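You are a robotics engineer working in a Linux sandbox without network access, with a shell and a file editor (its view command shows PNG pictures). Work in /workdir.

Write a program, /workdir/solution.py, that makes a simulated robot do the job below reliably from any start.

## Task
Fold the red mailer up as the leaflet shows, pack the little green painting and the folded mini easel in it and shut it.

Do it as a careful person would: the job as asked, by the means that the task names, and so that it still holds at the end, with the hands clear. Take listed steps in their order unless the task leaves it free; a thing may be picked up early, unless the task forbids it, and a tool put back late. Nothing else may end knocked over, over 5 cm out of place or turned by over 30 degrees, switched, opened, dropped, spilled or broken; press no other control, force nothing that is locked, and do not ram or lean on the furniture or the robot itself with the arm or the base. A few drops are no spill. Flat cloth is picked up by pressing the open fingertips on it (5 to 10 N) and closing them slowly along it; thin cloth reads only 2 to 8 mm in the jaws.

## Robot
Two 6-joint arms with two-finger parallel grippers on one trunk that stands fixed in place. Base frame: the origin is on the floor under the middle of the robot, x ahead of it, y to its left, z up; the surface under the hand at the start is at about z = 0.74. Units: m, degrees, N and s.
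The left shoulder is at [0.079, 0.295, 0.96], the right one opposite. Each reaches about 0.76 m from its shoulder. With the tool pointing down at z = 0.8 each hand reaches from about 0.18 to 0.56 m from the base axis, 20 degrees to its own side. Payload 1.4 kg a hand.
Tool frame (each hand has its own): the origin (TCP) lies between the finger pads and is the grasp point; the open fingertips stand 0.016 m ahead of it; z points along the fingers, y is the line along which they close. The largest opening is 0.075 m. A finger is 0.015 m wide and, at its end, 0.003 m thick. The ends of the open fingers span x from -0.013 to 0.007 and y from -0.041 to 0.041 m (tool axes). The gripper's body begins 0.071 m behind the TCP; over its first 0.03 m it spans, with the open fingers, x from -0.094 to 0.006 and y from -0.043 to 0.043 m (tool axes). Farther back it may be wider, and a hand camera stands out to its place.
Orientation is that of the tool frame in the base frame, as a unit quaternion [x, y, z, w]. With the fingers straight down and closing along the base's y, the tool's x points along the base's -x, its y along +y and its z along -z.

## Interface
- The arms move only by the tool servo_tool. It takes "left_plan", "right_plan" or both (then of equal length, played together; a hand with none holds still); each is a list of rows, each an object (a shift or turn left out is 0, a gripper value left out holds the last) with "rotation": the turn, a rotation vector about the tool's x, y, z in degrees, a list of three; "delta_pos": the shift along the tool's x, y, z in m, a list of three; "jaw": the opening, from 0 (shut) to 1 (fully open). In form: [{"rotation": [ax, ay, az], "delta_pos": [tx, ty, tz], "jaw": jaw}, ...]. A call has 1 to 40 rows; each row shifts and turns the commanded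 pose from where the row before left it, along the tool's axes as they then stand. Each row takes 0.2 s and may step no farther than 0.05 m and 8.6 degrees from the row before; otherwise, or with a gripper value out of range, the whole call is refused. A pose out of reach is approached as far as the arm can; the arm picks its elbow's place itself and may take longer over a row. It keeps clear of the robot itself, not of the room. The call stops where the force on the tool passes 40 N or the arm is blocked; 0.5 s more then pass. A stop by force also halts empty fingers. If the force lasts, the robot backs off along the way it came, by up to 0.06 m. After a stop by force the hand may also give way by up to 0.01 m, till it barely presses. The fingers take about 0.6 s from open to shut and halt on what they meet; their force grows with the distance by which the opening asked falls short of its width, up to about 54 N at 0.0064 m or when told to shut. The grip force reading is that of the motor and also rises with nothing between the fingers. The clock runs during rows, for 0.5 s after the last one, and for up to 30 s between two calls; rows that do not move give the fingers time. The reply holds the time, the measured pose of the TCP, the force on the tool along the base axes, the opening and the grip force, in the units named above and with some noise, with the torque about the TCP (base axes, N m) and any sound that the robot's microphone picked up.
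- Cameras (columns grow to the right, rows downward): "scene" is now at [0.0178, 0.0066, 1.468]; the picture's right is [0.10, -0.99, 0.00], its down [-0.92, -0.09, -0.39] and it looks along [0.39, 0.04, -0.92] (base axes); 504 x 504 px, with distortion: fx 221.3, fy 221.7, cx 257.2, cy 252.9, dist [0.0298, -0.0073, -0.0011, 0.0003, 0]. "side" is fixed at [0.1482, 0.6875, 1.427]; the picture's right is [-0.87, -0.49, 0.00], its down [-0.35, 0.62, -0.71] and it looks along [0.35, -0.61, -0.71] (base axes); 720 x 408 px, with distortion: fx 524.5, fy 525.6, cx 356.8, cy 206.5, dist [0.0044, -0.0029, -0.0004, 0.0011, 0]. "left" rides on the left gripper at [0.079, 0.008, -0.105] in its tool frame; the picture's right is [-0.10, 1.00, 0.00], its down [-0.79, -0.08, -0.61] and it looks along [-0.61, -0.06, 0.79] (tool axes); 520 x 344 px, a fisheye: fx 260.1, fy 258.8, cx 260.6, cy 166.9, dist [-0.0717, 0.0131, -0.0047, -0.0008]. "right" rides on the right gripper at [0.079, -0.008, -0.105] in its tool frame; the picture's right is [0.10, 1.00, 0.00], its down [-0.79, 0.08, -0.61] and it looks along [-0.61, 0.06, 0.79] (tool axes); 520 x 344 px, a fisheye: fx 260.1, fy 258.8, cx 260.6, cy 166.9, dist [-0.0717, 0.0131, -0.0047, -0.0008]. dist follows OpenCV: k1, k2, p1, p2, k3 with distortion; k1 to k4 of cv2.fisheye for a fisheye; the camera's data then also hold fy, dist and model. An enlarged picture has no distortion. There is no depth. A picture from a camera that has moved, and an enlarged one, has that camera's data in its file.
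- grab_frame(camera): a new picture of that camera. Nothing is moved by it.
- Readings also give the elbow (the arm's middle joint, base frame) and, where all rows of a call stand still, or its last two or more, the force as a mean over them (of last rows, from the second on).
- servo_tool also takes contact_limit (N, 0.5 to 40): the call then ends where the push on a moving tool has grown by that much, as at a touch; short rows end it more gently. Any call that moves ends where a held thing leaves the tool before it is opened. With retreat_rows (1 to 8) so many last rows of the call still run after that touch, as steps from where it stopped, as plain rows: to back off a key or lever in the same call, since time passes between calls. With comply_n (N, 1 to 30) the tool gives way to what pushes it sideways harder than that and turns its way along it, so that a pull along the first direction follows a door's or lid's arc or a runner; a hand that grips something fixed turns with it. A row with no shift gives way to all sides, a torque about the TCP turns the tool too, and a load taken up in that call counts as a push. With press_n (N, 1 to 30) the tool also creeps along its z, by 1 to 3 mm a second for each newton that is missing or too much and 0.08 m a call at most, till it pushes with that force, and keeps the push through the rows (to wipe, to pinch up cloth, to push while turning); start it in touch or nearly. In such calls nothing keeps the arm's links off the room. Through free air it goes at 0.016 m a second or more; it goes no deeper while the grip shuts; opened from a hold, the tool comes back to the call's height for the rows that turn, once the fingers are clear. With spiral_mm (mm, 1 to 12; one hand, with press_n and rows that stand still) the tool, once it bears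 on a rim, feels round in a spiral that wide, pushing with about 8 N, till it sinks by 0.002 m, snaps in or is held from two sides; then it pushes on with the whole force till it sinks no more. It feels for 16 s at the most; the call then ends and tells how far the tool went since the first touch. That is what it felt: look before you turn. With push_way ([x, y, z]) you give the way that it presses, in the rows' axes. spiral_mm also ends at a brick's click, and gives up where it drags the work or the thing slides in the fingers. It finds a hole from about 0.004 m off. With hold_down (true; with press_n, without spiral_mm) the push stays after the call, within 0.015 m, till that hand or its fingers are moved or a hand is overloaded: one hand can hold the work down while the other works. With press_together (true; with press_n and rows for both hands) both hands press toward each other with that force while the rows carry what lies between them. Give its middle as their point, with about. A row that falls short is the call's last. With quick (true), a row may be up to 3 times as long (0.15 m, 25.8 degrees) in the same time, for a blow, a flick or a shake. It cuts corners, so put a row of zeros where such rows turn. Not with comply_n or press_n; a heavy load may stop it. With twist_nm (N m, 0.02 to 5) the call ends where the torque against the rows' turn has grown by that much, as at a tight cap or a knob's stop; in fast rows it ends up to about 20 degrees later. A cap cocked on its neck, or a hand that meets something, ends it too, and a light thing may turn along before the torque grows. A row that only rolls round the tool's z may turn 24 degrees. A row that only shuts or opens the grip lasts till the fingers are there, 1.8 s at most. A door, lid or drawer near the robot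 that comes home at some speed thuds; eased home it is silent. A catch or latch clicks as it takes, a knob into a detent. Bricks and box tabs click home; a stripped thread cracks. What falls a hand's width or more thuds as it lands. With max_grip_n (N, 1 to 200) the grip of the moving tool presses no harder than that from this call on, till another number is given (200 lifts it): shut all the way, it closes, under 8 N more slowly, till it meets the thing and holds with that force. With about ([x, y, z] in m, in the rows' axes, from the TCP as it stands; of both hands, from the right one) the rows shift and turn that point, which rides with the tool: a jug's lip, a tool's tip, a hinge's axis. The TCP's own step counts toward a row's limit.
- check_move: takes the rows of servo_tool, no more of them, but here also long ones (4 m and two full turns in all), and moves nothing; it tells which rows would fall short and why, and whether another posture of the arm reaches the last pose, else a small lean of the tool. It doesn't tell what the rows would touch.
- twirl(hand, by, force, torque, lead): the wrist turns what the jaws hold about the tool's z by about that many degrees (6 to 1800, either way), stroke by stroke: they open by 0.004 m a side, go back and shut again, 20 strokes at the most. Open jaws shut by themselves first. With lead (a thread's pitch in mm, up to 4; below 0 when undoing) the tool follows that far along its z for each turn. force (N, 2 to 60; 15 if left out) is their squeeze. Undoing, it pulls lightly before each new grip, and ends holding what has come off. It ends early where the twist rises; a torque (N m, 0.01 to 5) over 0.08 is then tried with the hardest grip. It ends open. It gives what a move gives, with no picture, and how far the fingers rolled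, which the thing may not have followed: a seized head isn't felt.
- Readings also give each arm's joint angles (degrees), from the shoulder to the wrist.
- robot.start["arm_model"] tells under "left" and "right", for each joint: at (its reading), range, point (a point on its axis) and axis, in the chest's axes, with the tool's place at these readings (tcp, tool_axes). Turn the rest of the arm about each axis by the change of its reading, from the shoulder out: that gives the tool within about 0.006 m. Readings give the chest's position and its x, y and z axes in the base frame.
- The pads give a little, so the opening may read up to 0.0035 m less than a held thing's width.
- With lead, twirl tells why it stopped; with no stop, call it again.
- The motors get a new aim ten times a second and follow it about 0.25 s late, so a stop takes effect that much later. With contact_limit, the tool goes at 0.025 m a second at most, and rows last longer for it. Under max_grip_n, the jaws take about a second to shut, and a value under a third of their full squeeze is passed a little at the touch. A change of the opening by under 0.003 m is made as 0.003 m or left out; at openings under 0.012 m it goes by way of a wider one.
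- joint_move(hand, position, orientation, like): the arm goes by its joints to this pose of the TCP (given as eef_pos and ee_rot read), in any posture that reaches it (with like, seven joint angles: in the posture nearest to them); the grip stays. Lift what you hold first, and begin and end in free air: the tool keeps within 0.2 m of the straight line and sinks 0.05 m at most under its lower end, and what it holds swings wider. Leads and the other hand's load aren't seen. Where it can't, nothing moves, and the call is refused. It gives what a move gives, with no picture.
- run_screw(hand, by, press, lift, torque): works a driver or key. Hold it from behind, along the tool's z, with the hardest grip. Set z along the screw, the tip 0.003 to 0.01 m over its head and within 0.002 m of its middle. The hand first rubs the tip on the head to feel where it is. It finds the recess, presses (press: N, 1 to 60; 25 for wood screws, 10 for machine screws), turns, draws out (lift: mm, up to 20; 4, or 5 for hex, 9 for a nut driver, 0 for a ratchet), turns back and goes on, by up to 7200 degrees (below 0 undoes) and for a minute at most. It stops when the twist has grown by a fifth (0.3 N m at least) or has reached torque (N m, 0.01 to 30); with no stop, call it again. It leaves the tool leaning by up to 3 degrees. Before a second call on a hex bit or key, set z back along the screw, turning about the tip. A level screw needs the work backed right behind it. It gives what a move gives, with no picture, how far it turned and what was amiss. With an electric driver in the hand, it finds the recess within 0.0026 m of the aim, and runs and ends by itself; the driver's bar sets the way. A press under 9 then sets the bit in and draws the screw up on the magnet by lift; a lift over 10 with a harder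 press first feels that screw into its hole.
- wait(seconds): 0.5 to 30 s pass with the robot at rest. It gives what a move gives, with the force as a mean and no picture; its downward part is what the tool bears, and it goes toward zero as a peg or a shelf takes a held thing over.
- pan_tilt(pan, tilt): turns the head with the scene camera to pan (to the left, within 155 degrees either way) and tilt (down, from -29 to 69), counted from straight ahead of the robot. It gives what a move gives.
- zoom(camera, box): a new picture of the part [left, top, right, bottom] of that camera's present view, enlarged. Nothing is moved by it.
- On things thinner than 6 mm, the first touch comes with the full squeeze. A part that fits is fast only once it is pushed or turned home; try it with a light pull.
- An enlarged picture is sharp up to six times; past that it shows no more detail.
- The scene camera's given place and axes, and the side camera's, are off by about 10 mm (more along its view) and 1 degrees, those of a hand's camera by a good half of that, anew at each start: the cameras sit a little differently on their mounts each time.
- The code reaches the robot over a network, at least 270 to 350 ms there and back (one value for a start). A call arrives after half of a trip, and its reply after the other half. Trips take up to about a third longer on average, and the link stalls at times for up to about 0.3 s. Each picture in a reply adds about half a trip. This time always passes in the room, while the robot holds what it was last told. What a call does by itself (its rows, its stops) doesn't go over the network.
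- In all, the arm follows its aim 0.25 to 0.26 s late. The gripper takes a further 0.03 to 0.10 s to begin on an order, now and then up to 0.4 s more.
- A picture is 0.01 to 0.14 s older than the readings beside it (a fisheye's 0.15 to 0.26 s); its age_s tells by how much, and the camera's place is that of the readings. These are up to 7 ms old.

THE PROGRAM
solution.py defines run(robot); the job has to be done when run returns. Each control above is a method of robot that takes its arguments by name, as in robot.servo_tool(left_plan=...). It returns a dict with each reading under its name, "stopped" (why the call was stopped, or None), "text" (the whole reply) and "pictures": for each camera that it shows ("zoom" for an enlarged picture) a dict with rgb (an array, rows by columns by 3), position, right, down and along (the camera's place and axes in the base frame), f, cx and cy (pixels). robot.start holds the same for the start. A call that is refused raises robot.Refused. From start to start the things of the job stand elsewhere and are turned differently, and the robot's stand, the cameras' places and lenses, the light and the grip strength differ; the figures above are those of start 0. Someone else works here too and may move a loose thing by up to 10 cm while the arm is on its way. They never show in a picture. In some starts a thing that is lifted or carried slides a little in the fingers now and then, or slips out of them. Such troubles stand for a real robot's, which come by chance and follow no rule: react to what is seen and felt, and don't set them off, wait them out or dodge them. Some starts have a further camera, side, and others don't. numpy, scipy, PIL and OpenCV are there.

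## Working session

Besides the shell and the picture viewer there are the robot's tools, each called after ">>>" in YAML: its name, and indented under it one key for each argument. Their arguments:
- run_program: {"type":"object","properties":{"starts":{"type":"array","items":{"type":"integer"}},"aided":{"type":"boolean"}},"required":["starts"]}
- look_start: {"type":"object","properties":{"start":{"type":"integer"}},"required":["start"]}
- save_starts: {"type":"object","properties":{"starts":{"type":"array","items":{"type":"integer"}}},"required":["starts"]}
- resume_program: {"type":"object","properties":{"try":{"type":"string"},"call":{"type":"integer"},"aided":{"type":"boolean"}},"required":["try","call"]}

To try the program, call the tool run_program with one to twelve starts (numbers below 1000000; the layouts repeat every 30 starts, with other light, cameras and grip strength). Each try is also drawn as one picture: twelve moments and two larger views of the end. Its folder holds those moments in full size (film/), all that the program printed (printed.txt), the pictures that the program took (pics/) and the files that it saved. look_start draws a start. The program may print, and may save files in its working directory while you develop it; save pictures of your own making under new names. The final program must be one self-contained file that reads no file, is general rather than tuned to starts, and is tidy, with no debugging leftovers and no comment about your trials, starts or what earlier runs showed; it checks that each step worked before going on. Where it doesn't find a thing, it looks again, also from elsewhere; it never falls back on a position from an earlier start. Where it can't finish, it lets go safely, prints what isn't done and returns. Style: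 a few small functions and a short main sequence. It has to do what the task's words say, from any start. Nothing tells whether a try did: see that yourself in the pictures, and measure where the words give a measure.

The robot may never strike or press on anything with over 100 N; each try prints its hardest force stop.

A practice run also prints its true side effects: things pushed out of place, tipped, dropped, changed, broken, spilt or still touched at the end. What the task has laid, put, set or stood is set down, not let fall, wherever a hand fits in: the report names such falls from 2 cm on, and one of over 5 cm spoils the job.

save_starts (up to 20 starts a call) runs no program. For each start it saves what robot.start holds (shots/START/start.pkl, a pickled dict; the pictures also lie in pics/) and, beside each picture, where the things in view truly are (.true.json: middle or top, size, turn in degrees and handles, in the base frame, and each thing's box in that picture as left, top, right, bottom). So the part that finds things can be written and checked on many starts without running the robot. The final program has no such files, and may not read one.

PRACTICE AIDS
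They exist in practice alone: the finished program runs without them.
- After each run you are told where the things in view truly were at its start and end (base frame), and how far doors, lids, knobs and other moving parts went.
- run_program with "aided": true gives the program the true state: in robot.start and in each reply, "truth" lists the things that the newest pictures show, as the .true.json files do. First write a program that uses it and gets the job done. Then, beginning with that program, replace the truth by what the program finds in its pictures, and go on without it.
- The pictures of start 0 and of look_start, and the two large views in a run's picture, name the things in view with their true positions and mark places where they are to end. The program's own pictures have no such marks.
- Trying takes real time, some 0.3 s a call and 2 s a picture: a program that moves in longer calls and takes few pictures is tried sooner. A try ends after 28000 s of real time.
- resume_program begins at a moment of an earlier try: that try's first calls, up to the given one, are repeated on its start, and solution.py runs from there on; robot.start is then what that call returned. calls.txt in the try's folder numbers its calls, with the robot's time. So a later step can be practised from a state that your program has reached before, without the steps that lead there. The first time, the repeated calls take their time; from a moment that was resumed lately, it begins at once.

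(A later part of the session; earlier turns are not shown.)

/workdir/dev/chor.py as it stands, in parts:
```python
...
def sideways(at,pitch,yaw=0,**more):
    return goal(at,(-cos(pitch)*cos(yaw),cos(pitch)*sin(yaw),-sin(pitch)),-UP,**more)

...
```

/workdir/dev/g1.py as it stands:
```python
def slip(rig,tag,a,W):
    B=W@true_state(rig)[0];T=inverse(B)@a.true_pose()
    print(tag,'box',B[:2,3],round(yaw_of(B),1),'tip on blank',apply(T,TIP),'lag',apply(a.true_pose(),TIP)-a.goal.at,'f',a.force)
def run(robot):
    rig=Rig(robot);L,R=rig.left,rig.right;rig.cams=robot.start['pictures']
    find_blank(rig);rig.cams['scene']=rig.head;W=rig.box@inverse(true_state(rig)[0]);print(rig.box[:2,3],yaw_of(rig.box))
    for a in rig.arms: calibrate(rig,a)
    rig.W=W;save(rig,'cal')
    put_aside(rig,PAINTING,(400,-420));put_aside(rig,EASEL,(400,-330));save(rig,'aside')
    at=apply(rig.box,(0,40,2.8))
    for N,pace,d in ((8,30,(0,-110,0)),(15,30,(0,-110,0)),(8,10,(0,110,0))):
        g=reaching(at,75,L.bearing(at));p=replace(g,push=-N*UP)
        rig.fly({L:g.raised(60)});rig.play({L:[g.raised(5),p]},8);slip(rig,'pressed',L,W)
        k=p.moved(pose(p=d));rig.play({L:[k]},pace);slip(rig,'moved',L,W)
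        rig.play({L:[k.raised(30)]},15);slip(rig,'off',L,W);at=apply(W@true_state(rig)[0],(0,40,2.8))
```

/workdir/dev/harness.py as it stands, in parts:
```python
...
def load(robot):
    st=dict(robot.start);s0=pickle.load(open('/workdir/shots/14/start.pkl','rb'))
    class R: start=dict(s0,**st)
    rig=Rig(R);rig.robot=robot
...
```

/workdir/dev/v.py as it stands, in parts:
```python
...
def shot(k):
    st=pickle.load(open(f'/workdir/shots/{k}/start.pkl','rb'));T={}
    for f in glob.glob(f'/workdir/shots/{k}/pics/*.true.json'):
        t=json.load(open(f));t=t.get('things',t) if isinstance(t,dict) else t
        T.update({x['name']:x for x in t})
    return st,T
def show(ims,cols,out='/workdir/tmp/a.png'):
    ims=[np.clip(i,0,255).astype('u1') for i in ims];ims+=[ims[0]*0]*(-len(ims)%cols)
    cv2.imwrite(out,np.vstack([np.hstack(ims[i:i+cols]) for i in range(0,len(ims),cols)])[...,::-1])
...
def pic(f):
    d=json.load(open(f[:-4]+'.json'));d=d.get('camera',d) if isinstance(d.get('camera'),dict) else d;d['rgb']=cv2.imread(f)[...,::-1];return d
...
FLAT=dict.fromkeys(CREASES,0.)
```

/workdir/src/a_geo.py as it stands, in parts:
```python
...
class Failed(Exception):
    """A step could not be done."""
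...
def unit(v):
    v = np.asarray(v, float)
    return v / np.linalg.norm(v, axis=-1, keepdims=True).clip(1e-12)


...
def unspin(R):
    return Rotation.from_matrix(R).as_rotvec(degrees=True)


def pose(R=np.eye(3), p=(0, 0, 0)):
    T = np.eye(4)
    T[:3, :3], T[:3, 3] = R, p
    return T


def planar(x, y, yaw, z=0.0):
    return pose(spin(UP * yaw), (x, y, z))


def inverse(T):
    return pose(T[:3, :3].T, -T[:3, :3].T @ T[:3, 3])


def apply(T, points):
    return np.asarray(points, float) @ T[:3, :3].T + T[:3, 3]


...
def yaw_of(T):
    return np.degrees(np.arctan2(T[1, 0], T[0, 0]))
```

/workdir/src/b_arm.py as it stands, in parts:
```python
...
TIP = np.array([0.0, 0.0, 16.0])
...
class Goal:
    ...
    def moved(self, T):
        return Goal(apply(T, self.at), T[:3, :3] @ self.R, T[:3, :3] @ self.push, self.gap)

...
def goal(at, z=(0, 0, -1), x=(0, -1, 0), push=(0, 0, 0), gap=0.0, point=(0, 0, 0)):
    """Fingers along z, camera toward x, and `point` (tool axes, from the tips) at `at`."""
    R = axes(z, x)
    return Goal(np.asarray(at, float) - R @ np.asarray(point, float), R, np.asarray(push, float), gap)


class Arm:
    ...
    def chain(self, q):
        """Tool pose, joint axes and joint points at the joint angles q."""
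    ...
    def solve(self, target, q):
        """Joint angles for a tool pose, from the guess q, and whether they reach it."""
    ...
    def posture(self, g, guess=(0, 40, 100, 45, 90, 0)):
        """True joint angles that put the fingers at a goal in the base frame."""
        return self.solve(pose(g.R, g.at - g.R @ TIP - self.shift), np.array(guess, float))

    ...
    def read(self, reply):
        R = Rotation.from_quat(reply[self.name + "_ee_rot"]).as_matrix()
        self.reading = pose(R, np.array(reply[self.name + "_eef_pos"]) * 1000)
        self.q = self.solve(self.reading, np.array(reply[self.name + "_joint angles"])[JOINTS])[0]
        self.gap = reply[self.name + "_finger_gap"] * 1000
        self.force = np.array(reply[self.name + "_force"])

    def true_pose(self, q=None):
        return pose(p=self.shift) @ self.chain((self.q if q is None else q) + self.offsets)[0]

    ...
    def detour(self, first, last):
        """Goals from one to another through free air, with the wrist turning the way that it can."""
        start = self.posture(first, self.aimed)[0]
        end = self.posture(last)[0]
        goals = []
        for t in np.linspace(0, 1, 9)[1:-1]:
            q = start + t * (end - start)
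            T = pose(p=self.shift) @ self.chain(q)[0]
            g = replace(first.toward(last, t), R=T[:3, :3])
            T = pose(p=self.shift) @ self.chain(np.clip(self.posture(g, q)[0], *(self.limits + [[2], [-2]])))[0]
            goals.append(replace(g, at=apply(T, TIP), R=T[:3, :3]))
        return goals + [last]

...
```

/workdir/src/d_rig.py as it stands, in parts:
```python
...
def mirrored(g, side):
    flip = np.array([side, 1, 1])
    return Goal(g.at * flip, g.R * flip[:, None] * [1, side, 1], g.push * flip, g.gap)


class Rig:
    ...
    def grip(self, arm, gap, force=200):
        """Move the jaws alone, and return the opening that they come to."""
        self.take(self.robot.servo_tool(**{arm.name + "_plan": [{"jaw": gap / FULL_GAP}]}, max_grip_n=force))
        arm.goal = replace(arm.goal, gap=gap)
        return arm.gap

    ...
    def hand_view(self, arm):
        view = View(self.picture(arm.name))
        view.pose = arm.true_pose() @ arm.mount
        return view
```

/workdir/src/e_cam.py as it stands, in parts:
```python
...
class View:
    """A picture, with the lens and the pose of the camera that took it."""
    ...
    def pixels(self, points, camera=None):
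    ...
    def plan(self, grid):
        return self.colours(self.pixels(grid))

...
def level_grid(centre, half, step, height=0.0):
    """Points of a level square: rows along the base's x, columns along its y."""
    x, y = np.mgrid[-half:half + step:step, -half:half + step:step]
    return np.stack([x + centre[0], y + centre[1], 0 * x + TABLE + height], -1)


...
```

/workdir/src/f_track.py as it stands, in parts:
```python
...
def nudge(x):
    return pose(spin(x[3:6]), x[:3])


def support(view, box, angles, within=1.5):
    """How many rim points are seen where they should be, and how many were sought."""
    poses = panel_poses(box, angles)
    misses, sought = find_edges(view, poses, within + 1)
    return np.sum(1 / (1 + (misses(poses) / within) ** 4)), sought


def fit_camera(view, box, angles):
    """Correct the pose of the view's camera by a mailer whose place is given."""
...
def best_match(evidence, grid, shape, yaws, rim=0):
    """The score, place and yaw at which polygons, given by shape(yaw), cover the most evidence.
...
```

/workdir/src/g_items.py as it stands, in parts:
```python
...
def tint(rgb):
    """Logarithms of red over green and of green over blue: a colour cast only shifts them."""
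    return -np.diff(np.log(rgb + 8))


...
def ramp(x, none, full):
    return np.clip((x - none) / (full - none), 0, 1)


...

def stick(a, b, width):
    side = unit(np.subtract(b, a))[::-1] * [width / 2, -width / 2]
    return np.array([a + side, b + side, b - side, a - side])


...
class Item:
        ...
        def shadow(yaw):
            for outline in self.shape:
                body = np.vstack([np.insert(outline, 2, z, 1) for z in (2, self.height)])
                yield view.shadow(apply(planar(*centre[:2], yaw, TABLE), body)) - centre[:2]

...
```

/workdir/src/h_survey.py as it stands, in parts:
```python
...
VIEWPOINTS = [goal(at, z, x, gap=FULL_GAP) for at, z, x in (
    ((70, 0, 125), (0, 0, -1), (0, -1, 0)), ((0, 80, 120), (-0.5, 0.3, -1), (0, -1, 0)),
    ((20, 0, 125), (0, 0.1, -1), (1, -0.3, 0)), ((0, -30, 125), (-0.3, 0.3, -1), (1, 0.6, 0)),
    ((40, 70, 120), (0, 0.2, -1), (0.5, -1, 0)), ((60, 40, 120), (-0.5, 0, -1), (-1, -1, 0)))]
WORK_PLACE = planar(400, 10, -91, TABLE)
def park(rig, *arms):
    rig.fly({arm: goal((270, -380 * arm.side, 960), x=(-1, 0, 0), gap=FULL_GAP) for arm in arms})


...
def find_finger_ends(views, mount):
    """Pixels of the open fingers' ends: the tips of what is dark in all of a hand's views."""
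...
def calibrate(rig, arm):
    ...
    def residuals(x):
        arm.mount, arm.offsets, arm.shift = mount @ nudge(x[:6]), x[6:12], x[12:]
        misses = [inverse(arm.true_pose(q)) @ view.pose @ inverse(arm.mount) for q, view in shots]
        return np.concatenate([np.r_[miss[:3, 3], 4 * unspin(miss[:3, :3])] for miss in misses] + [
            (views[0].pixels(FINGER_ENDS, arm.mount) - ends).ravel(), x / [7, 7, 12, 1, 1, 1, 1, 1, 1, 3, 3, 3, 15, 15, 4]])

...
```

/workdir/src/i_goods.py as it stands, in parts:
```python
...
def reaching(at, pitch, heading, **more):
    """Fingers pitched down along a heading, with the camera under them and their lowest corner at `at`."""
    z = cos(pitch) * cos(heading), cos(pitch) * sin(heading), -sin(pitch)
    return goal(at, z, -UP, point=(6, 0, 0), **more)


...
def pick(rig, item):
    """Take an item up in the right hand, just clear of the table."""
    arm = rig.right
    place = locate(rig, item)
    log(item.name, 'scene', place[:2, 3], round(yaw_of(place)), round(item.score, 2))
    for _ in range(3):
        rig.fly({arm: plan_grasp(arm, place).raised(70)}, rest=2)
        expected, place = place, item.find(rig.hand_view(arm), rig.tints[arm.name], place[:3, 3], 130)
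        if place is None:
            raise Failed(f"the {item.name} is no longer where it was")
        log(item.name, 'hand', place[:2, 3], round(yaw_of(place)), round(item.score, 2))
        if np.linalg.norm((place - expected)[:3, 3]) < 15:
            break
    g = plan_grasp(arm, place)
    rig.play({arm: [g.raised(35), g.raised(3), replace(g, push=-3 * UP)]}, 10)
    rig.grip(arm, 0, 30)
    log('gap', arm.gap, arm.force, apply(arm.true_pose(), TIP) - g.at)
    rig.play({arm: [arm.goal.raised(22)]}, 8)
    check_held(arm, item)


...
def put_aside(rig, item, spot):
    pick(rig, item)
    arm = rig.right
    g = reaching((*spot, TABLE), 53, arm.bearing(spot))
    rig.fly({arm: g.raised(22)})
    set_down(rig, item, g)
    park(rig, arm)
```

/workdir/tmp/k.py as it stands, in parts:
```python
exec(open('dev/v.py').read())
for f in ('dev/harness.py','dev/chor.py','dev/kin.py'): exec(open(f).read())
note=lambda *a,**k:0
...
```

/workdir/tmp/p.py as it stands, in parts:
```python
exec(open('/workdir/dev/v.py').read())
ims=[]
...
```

View /workdir/tmp/a.png

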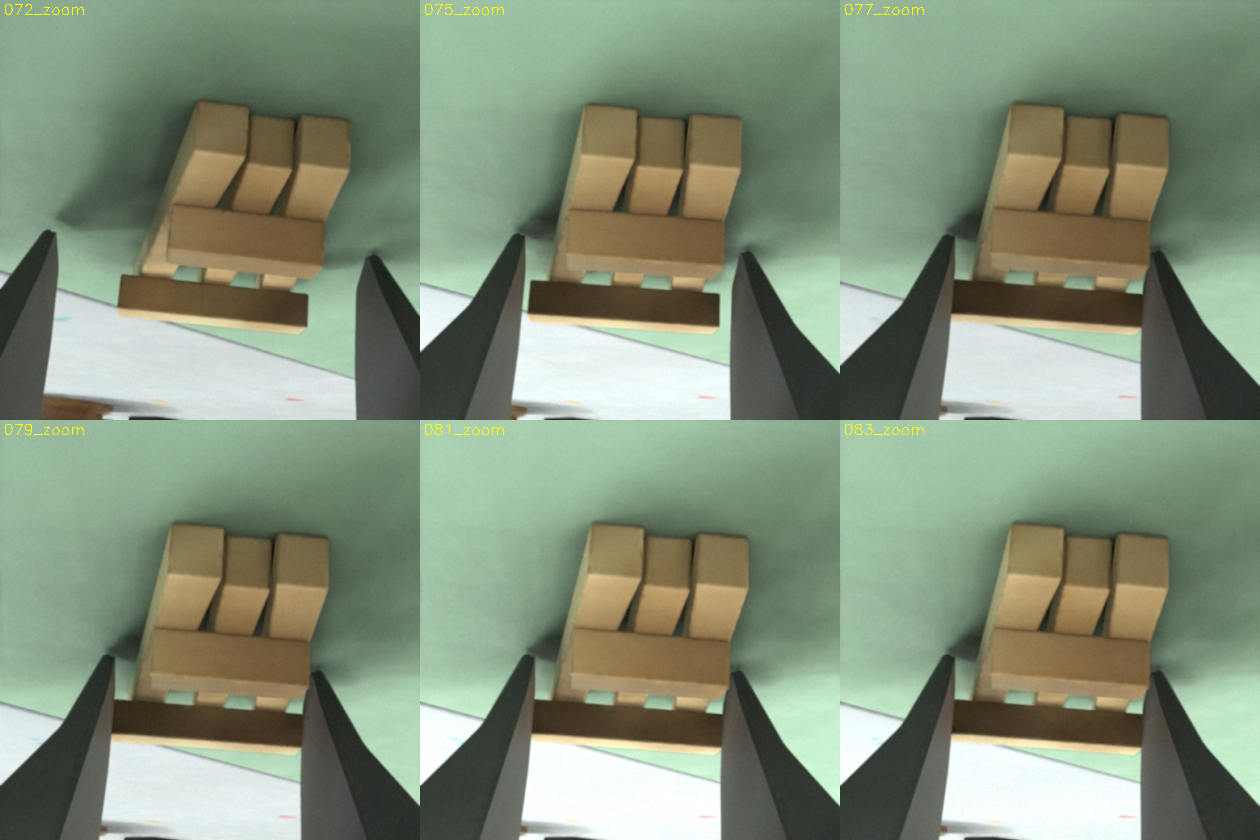

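```bash
cd /workdir && cat >> dev/v.py <<'E'
def sub(f,a,b):
    s=open(f).read();assert a in s,(f,a);open(f,'w').write(s.replace(a,b))
def old_rig(k,t):
    class R: start=shot(k%30)[0]
    rig=Rig(R);rig.nominal={a.name:a.mount for a in rig.arms}
    S=pickle.load(open(sorted(glob.glob(f'/workdir/tmp/s2_{t}_*'))[-1],'rb'));vars(rig).update(S[0])
    for a,v in zip(rig.arms,S[1]): vars(a).update(v)
    return rig
def hand_pic(rig,f):
    a=rig.right if 'right' in f else rig.left;v=View(pic(f))
    q=a.solve(v.pose@inverse(rig.nominal[a.name]),np.array((0,40,100,45,90,0.)))[0];v.pose=a.true_pose(q)@a.mount;return v
E
python3 - <<'E'
s=open('src/g_items.py').read();a=s.index('def stick(')
s=s[:a]+'''def bar(a, b, width, bottom, top):
    """The corners of a level bar from a to b."""
    side = unit(np.subtract(b, a))[::-1] * [width / 2, -width / 2]
    return np.array([(*(end + s * side), z) for end in (a, b) for s in (1, -1) for z in (bottom, top)])


@dataclass
class Item:
    """A thing to pack. Its length lies along its own x; it is gripped across its middle."""
    name: str
    colour: callable
    bars: list
    width: float
    berth: float

    def find(self, view, table, centre, half):
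        """Its pose on the table within a square, or None."""
        def shadows(yaw):
            return [view.shadow(apply(planar(*centre[:2], yaw, TABLE), b)) - centre[:2] for b in self.bars]

        for half in (half, 110):
            grid = level_grid(centre, half, max(1, half / 150))
            rgb = view.plan(grid)
            evidence = self.colour(*np.moveaxis(tint(rgb) - table, -1, 0)) * ramp(rgb[..., 1], 40, 70)
            score, centre, yaw = best_match(evidence.astype(np.float32), grid, shadows, range(0, 360, 4), rim=7)
        self.score = score
        return planar(*centre[:2], yaw, TABLE) if score > 0.33 else None


PAINTING = Item("painting", lime, [bar((-37.5, 0), (37.5, 0), 52, 0, 17)], 52, 30)
EASEL = Item("easel", wood, [bar((-45, 17.5), (45, 8), 7, 0, 9), bar((-45, -17.5), (45, -8), 7, 0, 9),
                             bar((-42, 0), (42, 0), 7, 0, 9), bar((-23, -24), (-23, 24), 7, 9, 18),
                             bar((23, -14), (23, 14), 7, 9, 15)], 32, -34)
'''
open('src/g_items.py','w').write(s)
E
cat > tmp/q.py <<'E'
exec(open('dev/v.py').read())
rig=old_rig(21,79.4);ims=[]
for f,it,c,yaw in (('058_start21/pics/053_right',PAINTING,(680,-9),16),('058_start21/pics/068_right',EASEL,(381,-58),131),('059_start21/pics/071_right',EASEL,(381,-58),131),('058_start21/pics/065_zoom',EASEL,(381,-58),131)):
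    f='runs/'+f+'.png';v=hand_pic(rig,f) if 'right' in f else View(pic(f),rig.correction);T=rig.W@planar(*c,yaw,740)
    P=it.find(v,rig.tints['right' if 'right' in f else 'scene'],T[:3,3],130);print((inverse(T)@P)[:2,3],yaw_of(inverse(T)@P),it.score)
    k=4 if 'right' in f else 8;im=cv2.resize(v.rgb,None,fx=k,fy=k).astype('u1');im=cv2.copyMakeBorder(im,*[220]*4,0)
    for Q,col in ((T,(0,0,255)),(P,(255,0,0))):
        for b in it.bars: cv2.polylines(im,[cv2.convexHull(np.int32((v.pixels(apply(Q,b))+.5)*k+220))],True,col,1)
    x,y=np.int32(v.pixels(T[:3,3])*k);ims.append(im[y:y+440,x:x+440])
show(ims,4)
E
python3 tmp/q.py
```

```text
[-14.3   1.1] -0.351830612515862 0.67223024
[-2.1 -0.8] 0.6481693874841505 0.9045719
[2.1 0.8] 0.6481693874841505 0.5872266
[ 2.2 -0.6] 0.6481693874841505 0.68708426
```

View /workdir/tmp/a.png

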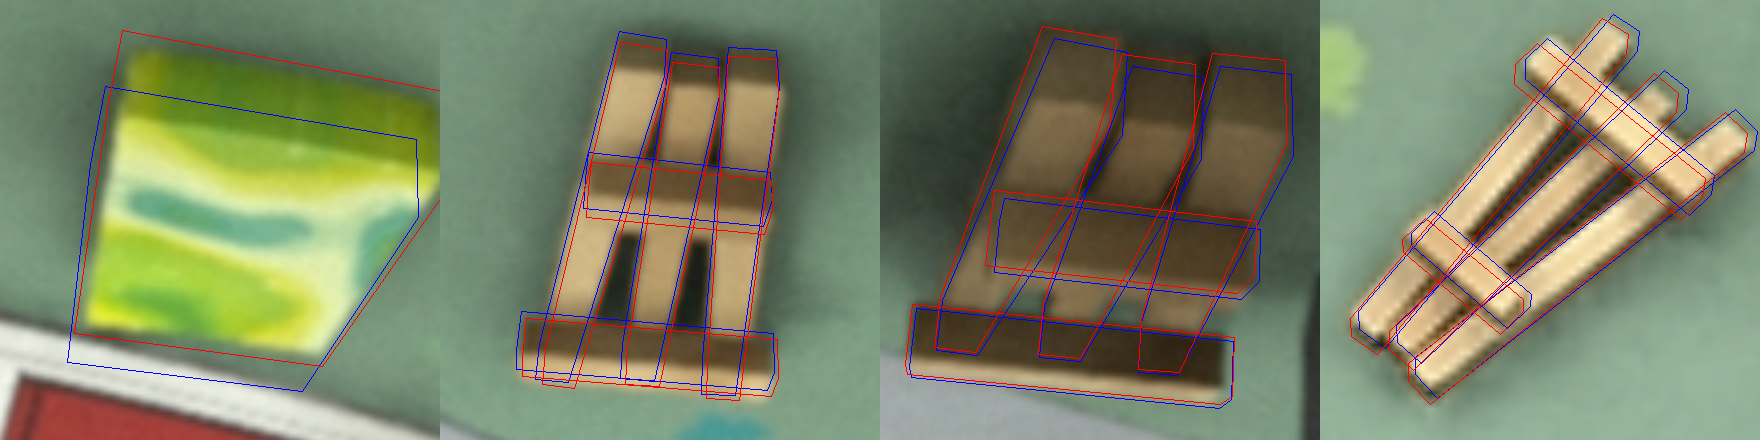

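```bash
cd /workdir && python3 - <<'E'
exec(open('dev/v.py').read())
sub('src/i_goods.py','''    rig.grip(arm, 0, 30)
''','''    rig.grip(arm, 0, 7)
    rig.grip(arm, 0, 25)
''')
sub('dev/g1.py','''    put_aside(rig,PAINTING''','''    D=[]
    for a in rig.arms:
        for g in [sideways((150,40,110),30),sideways((170,-20,90),42),sideways((150,40,110),25,20),reaching((0,-40,110),53,90),reaching((40,0,110),48,110),reaching((0,-30,110),53,60),goal((60,0,110),(.4,0,-1)),goal((60,0,110),(-.7,0,-1)),goal((60,0,110),(0,.45,-1)),goal((60,0,110),(-.6,0,-1),U)]:
            rig.fly({a:mirrored(replace(g,gap=75),a.side).moved(planar(*rig.box[:2,3],-90,740))},rest=2)
            v=rig.hand_view(a);fit_camera(v,rig.box,rig.angles);E=inverse(a.true_pose())@v.pose@inverse(a.mount)
            print(a.name,a.q.round(),np.round(support(v,rig.box,rig.angles,1)),apply(E,TIP)-TIP,unspin(E[:3,:3]))
        park(rig,a)
    put_aside(rig,PAINTING''')
E
./mk2 dev/g1.py
```

```text
(no output)
```

>>> run_program:
  starts: [29,7]
  aided: true

```text
start 29: the program crashed; ended at 109 s after 48 calls; force stops 0; side effects: none; picture: runs/061_start29/film.png
truly, at the start (base frame, m): red mailer middle [0.443, -0.004, 0.741], turned -86.0 degrees; little green painting middle [0.659, -0.191, 0.748], turned 83.0 degrees; red mailer inside top [0.447, -0.003, 0.743], turned -86.0 degrees; folded mini easel middle [0.664, -0.301, 0.749], turned -21.0 degrees; red mailer right inner wall middle [0.455, -0.186, 0.741], turned to 0.0 degrees (shut 90.0, open 0.0); red mailer right front ear middle [0.366, -0.119, 0.741], turned to -0.0 degrees (shut 90.0, open 0.0); red mailer right wall top middle [0.453, -0.154, 0.741], turned to 0.0 degrees (shut 90.0, open 0.0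); red mailer right outer wall middle [0.451, -0.121, 0.741], turned to -0.0 degrees (shut 90.0, open 0.0); red mailer left front ear middle [0.351, 0.1, 0.741], turned to -0.0 degrees (shut 90.0, open 0.0); red mailer front wall middle [0.358, -0.009, 0.741], turned to 0.0 degrees (shut 90.0, open 0.0); red mailer right back ear middle [0.535, -0.107, 0.741], turned to 0.0 degrees (shut 90.0, open 0.0); red mailer left outer wall middle [0.435, 0.114, 0.741], turned to -0.0 degrees (shut 90.0, open 0.0); red mailer left wall top middle [0.433, 0.147, 0.741], turned to 0.0 degrees (shut 90.0, open 0.0); red mailer left inner wall middle [0.431, 0.179, 0.741], turned to 0.0 degrees (shut 90.0, open 0.0); red mailer back wall middle [0.529, 0.002, 0.741], turned to -0.0 degrees (shut 90.0, open 0.0); red mailer right lid wing middle [0.621, -0.091, 0.741], turned to 0.0 degrees (shut 90.0, open 0.0)
truly, at the end (base frame, m): red mailer middle [0.443, -0.004, 0.741], turned -86.0 degrees; little green painting middle [0.659, -0.191, 0.748], turned 83.0 degrees; red mailer inside top [0.447, -0.003, 0.743], turned -86.0 degrees; folded mini easel middle [0.664, -0.301, 0.749], turned -21.0 degrees; red mailer front wall middle [0.358, -0.009, 0.741], turned to 0.0 degrees (shut 90.0, open 0.0); red mailer left front ear middle [0.351, 0.1, 0.741], turned to -0.0 degrees (shut 90.0, open 0.0); red mailer left outer wall middle [0.435, 0.114, 0.741], turned to -0.0 degrees (shut 90.0, open 0.0); red mailer back wall middle [0.529, 0.002, 0.741], turned to -0.0 degrees (shut 90.0, open 0.0); red mailer right front ear middle [0.366, -0.119, 0.741], turned to -0.0 degrees (shut 90.0, open 0.0); red mailer right outer wall middle [0.451, -0.121, 0.741], turned to -0.0 degrees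 (shut 90.0, open 0.0); red mailer left wall top middle [0.433, 0.147, 0.741], turned to 0.0 degrees (shut 90.0, open 0.0); red mailer right wall top middle [0.453, -0.154, 0.741], turned to 0.0 degrees (shut 90.0, open 0.0); red mailer left back ear middle [0.52, 0.112, 0.741], turned to 0.0 degrees (shut 90.0, open 0.0); red mailer right back ear middle [0.535, -0.107, 0.741], turned to 0.0 degrees (shut 90.0, open 0.0); red mailer left inner wall middle [0.431, 0.179, 0.741], turned to 0.0 degrees (shut 90.0, open 0.0); red mailer right inner wall middle [0.455, -0.186, 0.741], turned to 0.0 degrees (shut 90.0, open 0.0)
truly, parts that move: red mailer right inner wall turns from 90 (shut) to 0 (open) degrees: 0 at the start, 0 to 0 on the way, 0 at the end; red mailer right front ear turns from 90 (shut) to 0 (open) degrees: -0 at the start, -0 to -0 on the way, -0 at the end; red mailer right wall top turns from 90 (shut) to 0 (open) degrees: 0 at the start, 0 to 0 on the way, 0 at the end; red mailer right outer wall turns from 90 (shut) to 0 (open) degrees: -0 at the start, -0 to -0 on the way, -0 at the end; red mailer left front ear turns from 90 (shut) to 0 (open) degrees: -0 at the start, -0 to -0 on the way, -0 at the end; red mailer front wall turns from 90 (shut) to 0 (open) degrees: 0 at the start, 0 to 0 on the way, 0 at the end; red mailer right back ear turns from 90 (shut) to 0 (open) degrees: 0 at the start, 0 to 0 on the way, 0 at the end; red mailer left outer wall turns from 90 (shut) to 0 (open) degrees: -0 at the start, -0 to -0 on the way, -0 at the end
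[441.6 -16.3] -85.64972922429396
view 307 391 view 213 264 view 219 302 view 192 221 view 237 286 view 204 267 
cal [ -0.8  -1.8 -12.2  -0.6   0.8   0.1   0.4  -0.2   0.6   2.5  -0.6  -0.1  12.6 -17.7  -2.1] rms 0.69 [ 0.5 -0.1 -1.5  0.3]
view 280 370 view 198 254 view 223 302 view 175 212 view 232 288 view 206 277 
cal [  6.    0.7   7.1   0.   -0.1  -0.2  -0.3  -0.3   0.7   2.7   0.2   4.3   8.6 -12.3  -2.2] rms 0.77 [ 1.3 -0.1 -0.8  0.4]
SAVED cal 81.5
right [  2.  37.  93.  43.  31. -85.] [292. 328.] [-2.2 -3.  -2.6] [ 0.4 -0.5 -0. ]
right [  4.  26. 111.  36.  43. -84.] [312. 353.] [-1.6 -2.9 -2.3] [ 0.4 -0.5 -0. ]
right [  2.  25. 122.  -8.  34. -46.] [281. 329.] [-3.6 -1.2 -0.1] [-0.4 -0.4 -0.2]
right [ 49.  26. 101.  23. 118.  43.] [285. 351.] [ 0.4 -0.3  1.9] [-0.1  0.  -0.4]
right [ 38.  20. 115.   2. 103.  14.] [261. 307.] [1.1 0.9 0.9] [-0.1  0.1 -0.4]
right [ 50.  39.  80.  51. 127.  78.] [256. 315.] [-0.4 -2.8  2.8] [ 0.2  0.1 -0.2]
Traceback (most recent call last):
  File "solution.py", line 315, in play
    rows = {arm.name + "_plan": [arm.row(path[min(i, len(path) - 1)])
                                 ~~~~~~~^^^^^^^^^^^^^^^^^^^^^^^^^^^^^
  File "solution.py", line 186, in row
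    raise Failed(f"the {self.name} hand cannot reach {g.at.round()}")
<run_path>.Failed: the right hand cannot reach [425. -87. 776.]

The above exception was the direct cause of the following exception:

Traceback (most recent call last):
  File "solution.py", line 1072, in run
    rig.fly({a:mirrored(replace(g,gap=75),a.side).moved(planar(*rig.box[:2,3],-90,740))},rest=2)
    ~~~~~~~^^^^^^^^^^^^^^^^^^^^^^^^^^^^^^^^^^^^^^^^^^^^^^^^^^^^^^^^^^^^^^^^^^^^^^^^^^^^^^^^^^^^^
  File "solution.py", line 348, in fly
    self.play({arm: arm.detour(arm.goal, g) for arm, g in ends.items()}, 40, rest)
    ~~~~~~~~~^^^^^^^^^^^^^^^^^^^^^^^^^^^^^^^^^^^^^^^^^^^^^^^^^^^^^^^^^^^^^^^^^^^^^
  File "solution.py", line 842, in _p
    try: return _play(s,*a,**k)
                ~~~~~^^^^^^^^^^
  File "solution.py", line 322, in play
    raise Failed(str(error)) from error
<run_path>.Failed: the right hand cannot reach [425. -87. 776.]

start 7: the program crashed; ended at 106 s after 48 calls; force stops 0; side effects: none; picture: runs/061_start7/film.png
truly, at the start (base frame, m): red mailer middle [0.374, 0.071, 0.741], turned -69.0 degrees; little green painting middle [0.409, -0.216, 0.748], turned 157.0 degrees; red mailer inside top [0.378, 0.073, 0.743], turned -69.0 degrees; folded mini easel middle [0.616, -0.144, 0.749], turned -81.0 degrees; red mailer right inner wall middle [0.44, -0.099, 0.741], turned to 0.0 degrees (shut 90.0, open 0.0); red mailer front wall middle [0.294, 0.041, 0.741], turned to 0.0 degrees (shut 90.0, open 0.0); red mailer right front ear middle [0.335, -0.062, 0.741], turned to -0.0 degrees (shut 90.0, open 0.0); red mailer right wall top middle [0.428, -0.069, 0.741], turned to 0.0 degrees (shut 90.0, open 0.0); red mailer left front ear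 middle [0.256, 0.143, 0.741], turned to -0.0 degrees (shut 90.0, open 0.0); red mailer right outer wall middle [0.417, -0.039, 0.741], turned to -0.0 degrees (shut 90.0, open 0.0); red mailer left outer wall middle [0.332, 0.182, 0.741], turned to -0.0 degrees (shut 90.0, open 0.0); red mailer left wall top middle [0.32, 0.212, 0.741], turned to 0.0 degrees (shut 90.0, open 0.0); red mailer left inner wall middle [0.308, 0.242, 0.741], turned to 0.0 degrees (shut 90.0, open 0.0); red mailer right back ear middle [0.493, -0.001, 0.741], turned to 0.0 degrees (shut 90.0, open 0.0); red mailer back wall middle [0.455, 0.102, 0.741], turned to -0.0 degrees (shut 90.0, open 0.0); red mailer left back ear middle [0.414, 0.204, 0.741], turned to 0.0 degrees (shut 90.0, open 0.0)
truly, at the end (base frame, m): red mailer middle [0.374, 0.071, 0.741], turned -69.0 degrees; little green painting middle [0.409, -0.216, 0.748], turned 157.0 degrees; red mailer inside top [0.378, 0.073, 0.743], turned -69.0 degrees; folded mini easel middle [0.616, -0.144, 0.749], turned -81.0 degrees; red mailer front wall middle [0.294, 0.041, 0.741], turned to 0.0 degrees (shut 90.0, open 0.0); red mailer left outer wall middle [0.332, 0.182, 0.741], turned to -0.0 degrees (shut 90.0, open 0.0); red mailer left front ear middle [0.256, 0.143, 0.741], turned to -0.0 degrees (shut 90.0, open 0.0); red mailer back wall middle [0.455, 0.102, 0.741], turned to -0.0 degrees (shut 90.0, open 0.0); red mailer right outer wall middle [0.417, -0.039, 0.741], turned to -0.0 degrees (shut 90.0, open 0.0); red mailer right front ear middle [0.335, -0.062, 0.741], turned to -0.0 degrees (shut 90.0, open 0.0); red mailer left wall top middle [0.32, 0.212, 0.741], turned to 0.0 degrees (shut 90.0, open 0.0);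 red mailer left back ear middle [0.414, 0.204, 0.741], turned to 0.0 degrees (shut 90.0, open 0.0); red mailer right wall top middle [0.428, -0.069, 0.741], turned to 0.0 degrees (shut 90.0, open 0.0); red mailer right back ear middle [0.493, -0.001, 0.741], turned to 0.0 degrees (shut 90.0, open 0.0); red mailer left inner wall middle [0.308, 0.242, 0.741], turned to 0.0 degrees (shut 90.0, open 0.0); catch beaker middle [0.335, 0.365, 0.775], turned -90.0 degrees
truly, parts that move: red mailer right inner wall turns from 90 (shut) to 0 (open) degrees: 0 at the start, 0 to 0 on the way, 0 at the end; red mailer front wall turns from 90 (shut) to 0 (open) degrees: 0 at the start, 0 to 0 on the way, 0 at the end; red mailer right front ear turns from 90 (shut) to 0 (open) degrees: -0 at the start, -0 to -0 on the way, -0 at the end; red mailer right wall top turns from 90 (shut) to 0 (open) degrees: 0 at the start, 0 to 0 on the way, 0 at the end; red mailer left front ear turns from 90 (shut) to 0 (open) degrees: -0 at the start, -0 to -0 on the way, -0 at the end; red mailer right outer wall turns from 90 (shut) to 0 (open) degrees: -0 at the start, -0 to -0 on the way, -0 at the end; red mailer left outer wall turns from 90 (shut) to 0 (open) degrees: -0 at the start, -0 to -0 on the way, -0 at the end; red mailer left wall top turns from 90 (shut) to 0 (open) degrees: 0 at the start, 0 to 0 on the way, 0 at the end
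[376.8  80.5] -69.4119674039678
view 304 391 view 219 274 view 235 317 view 200 221 view 254 310 view 217 276 
cal [ 4.5 -6.   0.2 -0.5  0.4  0.  -0.2  0.5  0.2  4.6  0.9 -1.3 19.8 10.8 -1.4] rms 0.69 [ 1.  -0.2 -1.5  0.3]
view 218 261 view 155 174 view 194 234 view 179 216 view 190 212 view 198 249 
cal [-2.  -3.4  5.7 -0.2 -0.1 -0.   0.1 -0.2  0.5  0.6 -0.3 -0.3  7.6  9.9 -1.3] rms 0.71 [ 1.5  0.1 -1.2  0.1]
SAVED cal 78.4
right [ 14.  22. 119.  11.  32. -62.] [292. 335.] [-2.8 -1.7 -1.5] [ 0.5 -0.2 -0.1]
right [ 19.  12. 132.  13.  44. -62.] [317. 371.] [-2.2 -1.5  0.2] [ 0.6 -0.3 -0.1]
right [ 16.  15. 142. -33.  42. -29.] [263. 329.] [-2.8  0.2  0.9] [ 0.1 -0.2 -0.2]
right [ 63.  30.  94.  32. 121.  59.] [274. 328.] [-0.4 -2.1  2. ] [-0.1  0.3 -0.4]
right [ 54.  20. 114.   5. 111.  28.] [261. 316.] [1.  0.6 2. ] [ 0.2  0.3 -0.3]
right [ 63.  45.  68.  64. 126.  95.] [257. 303.] [-2.3 -2.2  2.9] [0.3 0.6 0. ]
Traceback (most recent call last):
  File "solution.py", line 315, in play
    rows = {arm.name + "_plan": [arm.row(path[min(i, len(path) - 1)])
                                 ~~~~~~~^^^^^^^^^^^^^^^^^^^^^^^^^^^^^
  File "solution.py", line 186, in row
    raise Failed(f"the {self.name} hand cannot reach {g.at.round()}")
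<run_path>.Failed: the right hand cannot reach [376.  22. 850.]

The above exception was the direct cause of the following exception:

Traceback (most recent call last):
  File "solution.py", line 1072, in run
    rig.fly({a:mirrored(replace(g,gap=75),a.side).moved(planar(*rig.box[:2,3],-90,740))},rest=2)
    ~~~~~~~^^^^^^^^^^^^^^^^^^^^^^^^^^^^^^^^^^^^^^^^^^^^^^^^^^^^^^^^^^^^^^^^^^^^^^^^^^^^^^^^^^^^^
  File "solution.py", line 348, in fly
    self.play({arm: arm.detour(arm.goal, g) for arm, g in ends.items()}, 40, rest)
    ~~~~~~~~~^^^^^^^^^^^^^^^^^^^^^^^^^^^^^^^^^^^^^^^^^^^^^^^^^^^^^^^^^^^^^^^^^^^^^
  File "solution.py", line 842, in _p
    try: return _play(s,*a,**k)
                ~~~~~^^^^^^^^^^
  File "solution.py", line 322, in play
    raise Failed(str(error)) from error
<run_path>.Failed: the right hand cannot reach [376.  22. 850.]
```

```bash
cd /workdir && cat > tmp/q.py <<'E'
exec(open('dev/v.py').read())
D=[]
for k,t,run in ((29,81.5,'061'),(7,78.4,'061'),(21,79.4,'058')):
  rig=old_rig(k,t)
  for a in rig.arms:
    S=[]
    for f in sorted(glob.glob(f'runs/{run}_start{k}/pics/*_{a.name}.png')):
        if '000_' in f or (k==21 and int(f.split('/')[-1][:3])>45): continue
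        v=hand_pic(rig,f);q=a.solve(View(pic(f)).pose@inverse(rig.nominal[a.name]),np.array((0,40,100,45,90,0.)))[0]
        fit_camera(v,rig.box,FLAT);S.append((q,v))
    D.append((a,S,np.array(list(find_finger_ends([v for _,v in S],a.mount))),rig.nominal[a.name]));print(k,a.name,len(S))
pickle.dump(D,open('tmp/cal.pkl','wb'))
E
python3 tmp/q.py; cat > tmp/q2.py <<'E'
exec(open('dev/v.py').read())
np.set_printoptions(precision=2)
D=pickle.load(open('tmp/cal.pkl','rb'))
def lever(a,q):
    T,A,P=a.chain(q);return -np.cross(A,apply(T,(-30,0,-110))-P)[:,2]/100
Ls=[[lever(a,q) for q,_ in S] for a,S,_,_ in D]
def res(x,use,split=False):
    o=[];p=[];c=x[:6]*use[0];sc=x[6]*use[1];
    for i,(a,S,ends,M0) in enumerate(D):
        y=x[8+15*i:23+15*i];M=M0@nudge(y[:6]);r=[]
        for (q,v),l in zip(S,Ls[i]):
            C=v.pose.copy();C[2,3]=740+(C[2,3]-740)*(1+sc/100)
            E=inverse(pose(p=y[12:])@a.chain(q+y[6:12]+c*l)[0])@C@inverse(M);r.append(np.r_[apply(E,TIP)-TIP,4*unspin(E[:3,:3])])
        o.append(np.array(r));p+=[(S[0][1].pixels(FINGER_ENDS*[1,1+x[7]/38.5*use[2],1],M)-ends).ravel(),y/[7,7,12,1,1,1,1,1,1,3,3,3,15,15,4]]
    return o if split else np.concatenate([r.ravel() for r in o]+p+[x[:8]*.01])
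for use in ((0,0,0),(1,0,0),(1,1,1)):
    f=least_squares(res,np.zeros(8+15*len(D)),args=(use,),method='lm',ftol=1e-4);print(use,f.cost,f.x[:8])
    for i,r in enumerate(res(f.x,use,True)): print('  ',np.sqrt((r**2).mean(0)),f.x[8+15*i:23+15*i].round(1))
E
python3 tmp/q2.py
```

```text
29 right 12
29 left 6
7 right 12
7 left 6
21 right 6
21 left 6
(0, 0, 0) 127.04850441798058 [0. 0. 0. 0. 0. 0. 0. 0.]
   [1.11 1.1  1.17 0.62 1.   0.82] [ -0.3  -2.1 -10.8  -0.8   0.6   0.    0.4   0.1   0.3   2.6  -1.   -0.4  12.3 -19.7  -0.3]
   [0.94 0.83 0.82 0.76 0.53 0.96] [  6.3   0.7   6.5   0.1  -0.3  -0.1  -0.2  -0.4   0.8   2.8   0.2   4.5   9.9 -11.7  -2.7]
   [1.13 1.04 0.95 0.7  0.83 0.54] [ 5.4 -6.1  2.1 -0.4  0.1 -0.1 -0.3  0.4  0.2  4.7  0.4 -1.7 19.5  9.9 -0.8]
   [0.64 0.81 0.9  0.43 0.44 0.87] [-1.7 -3.6  5.5 -0.2 -0.4  0.2  0.2 -0.3  0.6  0.6 -0.3  0.   8.4 10.7 -2. ]
   [0.6  0.67 0.79 0.59 0.52 1.15] [-2.  -3.  -7.1 -0.2  1.2  0.2  0.2  0.   0.7 -1.6  1.3  0.2 -5.8 -2.6  0.9]
   [0.78 0.7  0.28 0.84 1.01 0.45] [ 4.6  1.6 -1.8  0.6  0.1  0.1  0.4 -0.4  0.5  1.5  0.   3.9  8.3  1.1 -1.8]
(1, 0, 0) 107.25655426974232 [ 0.   -0.02  0.39  0.13 -0.25  2.75  0.    0.  ]
   [0.77 1.01 1.11 0.48 0.83 0.75] [ -0.6  -2.2 -10.6  -0.8   0.7  -0.    0.4   0.3  -0.9   2.6  -0.9  -0.3  11.5 -19.9   0.1]
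   [0.91 1.05 0.82 0.53 0.52 0.77] [  6.2   0.5   6.9   0.   -0.3  -0.1  -0.4  -0.2  -0.2   2.8   0.1   4.3   9.4 -12.4  -1.9]
   [0.83 0.99 0.93 0.69 0.72 0.43] [ 5.3 -6.1  2.2 -0.4  0.2 -0.1 -0.4  0.5 -1.   4.7  0.5 -1.6 19.   9.7 -0.8]
   [0.7  0.92 0.87 0.32 0.37 0.72] [-1.9 -3.8  5.9 -0.3 -0.3  0.2  0.1 -0.2 -0.4  0.5 -0.3 -0.1  8.  10.  -1.3]
   [0.43 0.68 0.81 0.4  0.38 1.04] [-1.9 -3.2 -6.5 -0.3  1.1  0.1  0.1  0.2 -0.4 -1.6  1.2  0.1 -6.5 -2.3  1.6]
   [0.67 1.05 0.35 0.7  0.91 0.59] [ 4.5  1.3 -1.3  0.5  0.1  0.1  0.3 -0.3 -0.5  1.5 -0.   3.7  8.2  0.3 -1. ]
(1, 1, 1) 98.19733347387168 [ 0.   -0.02  0.34  0.13 -0.15  2.79  1.38  0.79]
   [0.68 0.97 1.13 0.51 0.81 0.73] [ -0.7  -2.  -11.5  -0.8   0.8  -0.1   0.4  -0.1  -0.7   2.9  -0.9  -0.2  12.6 -18.8   0.1]
   [0.76 0.92 0.77 0.56 0.53 0.76] [  6.3   0.9   5.4   0.1  -0.3  -0.1  -0.3  -0.2  -0.3   2.9   0.1   4.4   9.8 -12.5  -0.8]
   [0.75 0.98 1.07 0.67 0.71 0.42] [ 5.3 -5.9  1.5 -0.4  0.2 -0.1 -0.4  0.2 -0.8  5.   0.5 -1.6 19.8 10.7 -0.6]
   [0.51 0.75 0.83 0.35 0.37 0.71] [-1.8 -3.5  4.5 -0.2 -0.3  0.2  0.1 -0.2 -0.4  0.7 -0.3 -0.1  8.4  9.9 -0. ]
   [0.42 0.6  0.75 0.43 0.38 1.04] [-2.  -2.8 -8.  -0.3  1.1  0.1  0.1  0.2 -0.4 -1.5  1.2  0.2 -6.1 -2.1  3. ]
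   [0.49 0.99 0.22 0.7  0.92 0.6 ] [ 4.6  1.7 -2.7  0.5  0.1  0.1  0.3 -0.3 -0.5  1.7 -0.   3.8  8.5  0.4  0.2]
```

```bash
cd /workdir && python3 - <<'E'
exec(open('dev/v.py').read())
sub('src/b_arm.py','''        end = self.posture(last)[0]
''','''        end, reached = self.posture(last)
        if not reached:
            raise Failed(f"the {self.name} hand cannot reach {last.at.round()}")
''')
sub('src/h_survey.py','''    ((70, 0, 125), (0, 0, -1), (0, -1, 0)), ((0, 80, 120), (-0.5, 0.3, -1), (0, -1, 0)),
    ((20, 0, 125), (0, 0.1, -1), (1, -0.3, 0)), ((0, -30, 125), (-0.3, 0.3, -1), (1, 0.6, 0)),
    ((40, 70, 120), (0, 0.2, -1), (0.5, -1, 0)), ((60, 40, 120), (-0.5, 0, -1), (-1, -1, 0)))]''',
'''    ((150, 40, 140), (-1.6, 0, -1), (1, 0, 0)), ((0, -30, 125), (-0.3, 0.3, -1), (1, 0.6, 0)),
    ((20, 0, 125), (0, 0.1, -1), (1, -0.3, 0)), ((40, 70, 120), (0, 0.2, -1), (0.5, -1, 0)),
    ((0, 80, 120), (-0.5, 0.3, -1), (0, -1, 0)), ((20, 0, 120), (0, 0.75, -1), (0, -1, 0)),
    ((70, 0, 125), (0, 0, -1), (0, -1, 0)), ((60, 40, 120), (-0.5, 0, -1), (-1, -1, 0)))]''')
sub('src/h_survey.py','np.r_[miss[:3, 3], 4','np.r_[apply(miss, TIP) - TIP, 4')
s=open('dev/g1.py').read();a=s.index('def run');b=s.index('    put_aside(rig,PAINTING')
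open('dev/g1.py','w').write(s[:a]+'def run(robot):\n    rig=load(robot);L,R=rig.left,rig.right;W=rig.W\n'+s[b:].replace('(15,30,(0,-110,0)),(8,10,(0,110,0))','(15,30,(0,90,0)),(15,30,(0,-90,0)),(8,10,(0,60,0))'))
E
./mk2 dev/g1.py; ./sv 061_start7
```

```text
/workdir/runs/061_start7
cal:36 
```

>>> resume_program:
  try: "061_start7"
  call: 36
  aided: true

```text
start 7: the program crashed; ended at 79 s after 0 calls; force stops 0; side effects: none; picture: runs/062_start7/film.png
truly, at the start (base frame, m): red mailer middle [0.374, 0.071, 0.741], turned -69.0 degrees; little green painting middle [0.409, -0.216, 0.748], turned 157.0 degrees; red mailer inside top [0.378, 0.073, 0.743], turned -69.0 degrees; folded mini easel middle [0.616, -0.144, 0.749], turned -81.0 degrees; red mailer right inner wall middle [0.44, -0.099, 0.741], turned to 0.0 degrees (shut 90.0, open 0.0); red mailer front wall middle [0.294, 0.041, 0.741], turned to 0.0 degrees (shut 90.0, open 0.0); red mailer right front ear middle [0.335, -0.062, 0.741], turned to -0.0 degrees (shut 90.0, open 0.0); red mailer right wall top middle [0.428, -0.069, 0.741], turned to 0.0 degrees (shut 90.0, open 0.0); red mailer left front ear middle [0.256, 0.143, 0.741], turned to -0.0 degrees (shut 90.0, open 0.0); red mailer right outer wall middle [0.417, -0.039, 0.741], turned to -0.0 degrees (shut 90.0, open 0.0); red mailer left outer wall middle [0.332, 0.182, 0.741], turned to -0.0 degrees (shut 90.0, open 0.0); red mailer left wall top middle [0.32, 0.212, 0.741], turned to 0.0 degrees (shut 90.0, open 0.0); red mailer left inner wall middle [0.308, 0.242, 0.741], turned to 0.0 degrees (shut 90.0, open 0.0); red mailer right back ear middle [0.493, -0.001, 0.741], turned to 0.0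 degrees (shut 90.0, open 0.0); red mailer back wall middle [0.455, 0.102, 0.741], turned to -0.0 degrees (shut 90.0, open 0.0); red mailer left back ear middle [0.414, 0.204, 0.741], turned to 0.0 degrees (shut 90.0, open 0.0)
truly, at the end (base frame, m): red mailer middle [0.374, 0.071, 0.741], turned -69.0 degrees; little green painting middle [0.409, -0.216, 0.748], turned 157.0 degrees; red mailer inside top [0.378, 0.073, 0.743], turned -69.0 degrees; folded mini easel middle [0.616, -0.144, 0.749], turned -81.0 degrees; catch beaker middle [0.335, 0.365, 0.775], turned -90.0 degrees; thumb nut middle [0.431, 0.365, 0.757], turned -90.0 degrees; red mailer left inner wall middle [0.308, 0.242, 0.741], turned to 0.0 degrees (shut 90.0, open 0.0); red mailer left wall top middle [0.32, 0.212, 0.741], turned to 0.0 degrees (shut 90.0, open 0.0); thumb nut middle [0.483, 0.365, 0.757], turned -90.0 degrees; drain hopper middle [0.335, 0.59, 0.765], turned -90.0 degrees; red mailer left outer wall middle [0.332, 0.182, 0.741], turned to -0.0 degrees (shut 90.0, open 0.0); spacer tube middle [0.529, 0.365, 0.787], turned -90.0 degrees; red mailer left back ear middle [0.414, 0.204, 0.741], turned to 0.0 degrees (shut 90.0, open 0.0); peg board middle [0.505, 0.365, 0.753], turned -90.0 degrees; red mailer left front ear middle [0.256, 0.143, 0.741], turned to -0.0 degrees (shut 90.0, open 0.0); red mailer left lid wing middle [0.499, 0.225, 0.741], turned to 0.0 degrees (shut 90.0, open 0.0)
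truly, parts that move: red mailer right inner wall turns from 90 (shut) to 0 (open) degrees: 0 at the start, 0 to 0 on the way, 0 at the end; red mailer front wall turns from 90 (shut) to 0 (open) degrees: 0 at the start, 0 to 0 on the way, 0 at the end; red mailer right front ear turns from 90 (shut) to 0 (open) degrees: -0 at the start, -0 to -0 on the way, -0 at the end; red mailer right wall top turns from 90 (shut) to 0 (open) degrees: 0 at the start, 0 to 0 on the way, 0 at the end; red mailer left front ear turns from 90 (shut) to 0 (open) degrees: -0 at the start, -0 to -0 on the way, -0 at the end; red mailer right outer wall turns from 90 (shut) to 0 (open) degrees: -0 at the start, -0 to -0 on the way, -0 at the end; red mailer left outer wall turns from 90 (shut) to 0 (open) degrees: -0 at the start, -0 to -0 on the way, -0 at the end; red mailer left wall top turns from 90 (shut) to 0 (open) degrees: 0 at the start, 0 to 0 on the way, 0 at the end
Traceback (most recent call last):
  File "solution.py", line 1068, in run
    rig=load(robot);L,R=rig.left,rig.right;W=rig.W
  File "solution.py", line 876, in load
    rig=Rig(R);rig.robot=robot
  File "solution.py", line 296, in __init__
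    self.right, self.left = self.arms = [Arm(name, robot.start) for name in ("right", "left")]
                                         ~~~^^^^^^^^^^^^^^^^^^^
  File "solution.py", line 130, in __init__
    self.mount = inverse(self.reading) @ View(start["pictures"][name]).pose
                                              ~~~~~~~~~~~~~~~~~^^^^^^
KeyError: 'right'
```

```bash
cd /workdir && python3 - <<'E'
exec(open('dev/v.py').read())
sub('dev/harness.py',"class R: start=dict(s0,**st)","class R: start={**s0,**st,**({'pictures':s0['pictures']} if st['t'] else {})}")
E
./mk2 dev/g1.py; python3 -m pyflakes --version; python3 -m pylint --version; python3 -m ruff --version
```

```text
python3.13: No module named pyflakes
python3.13: No module named pylint
python3.13: No module named ruff
```

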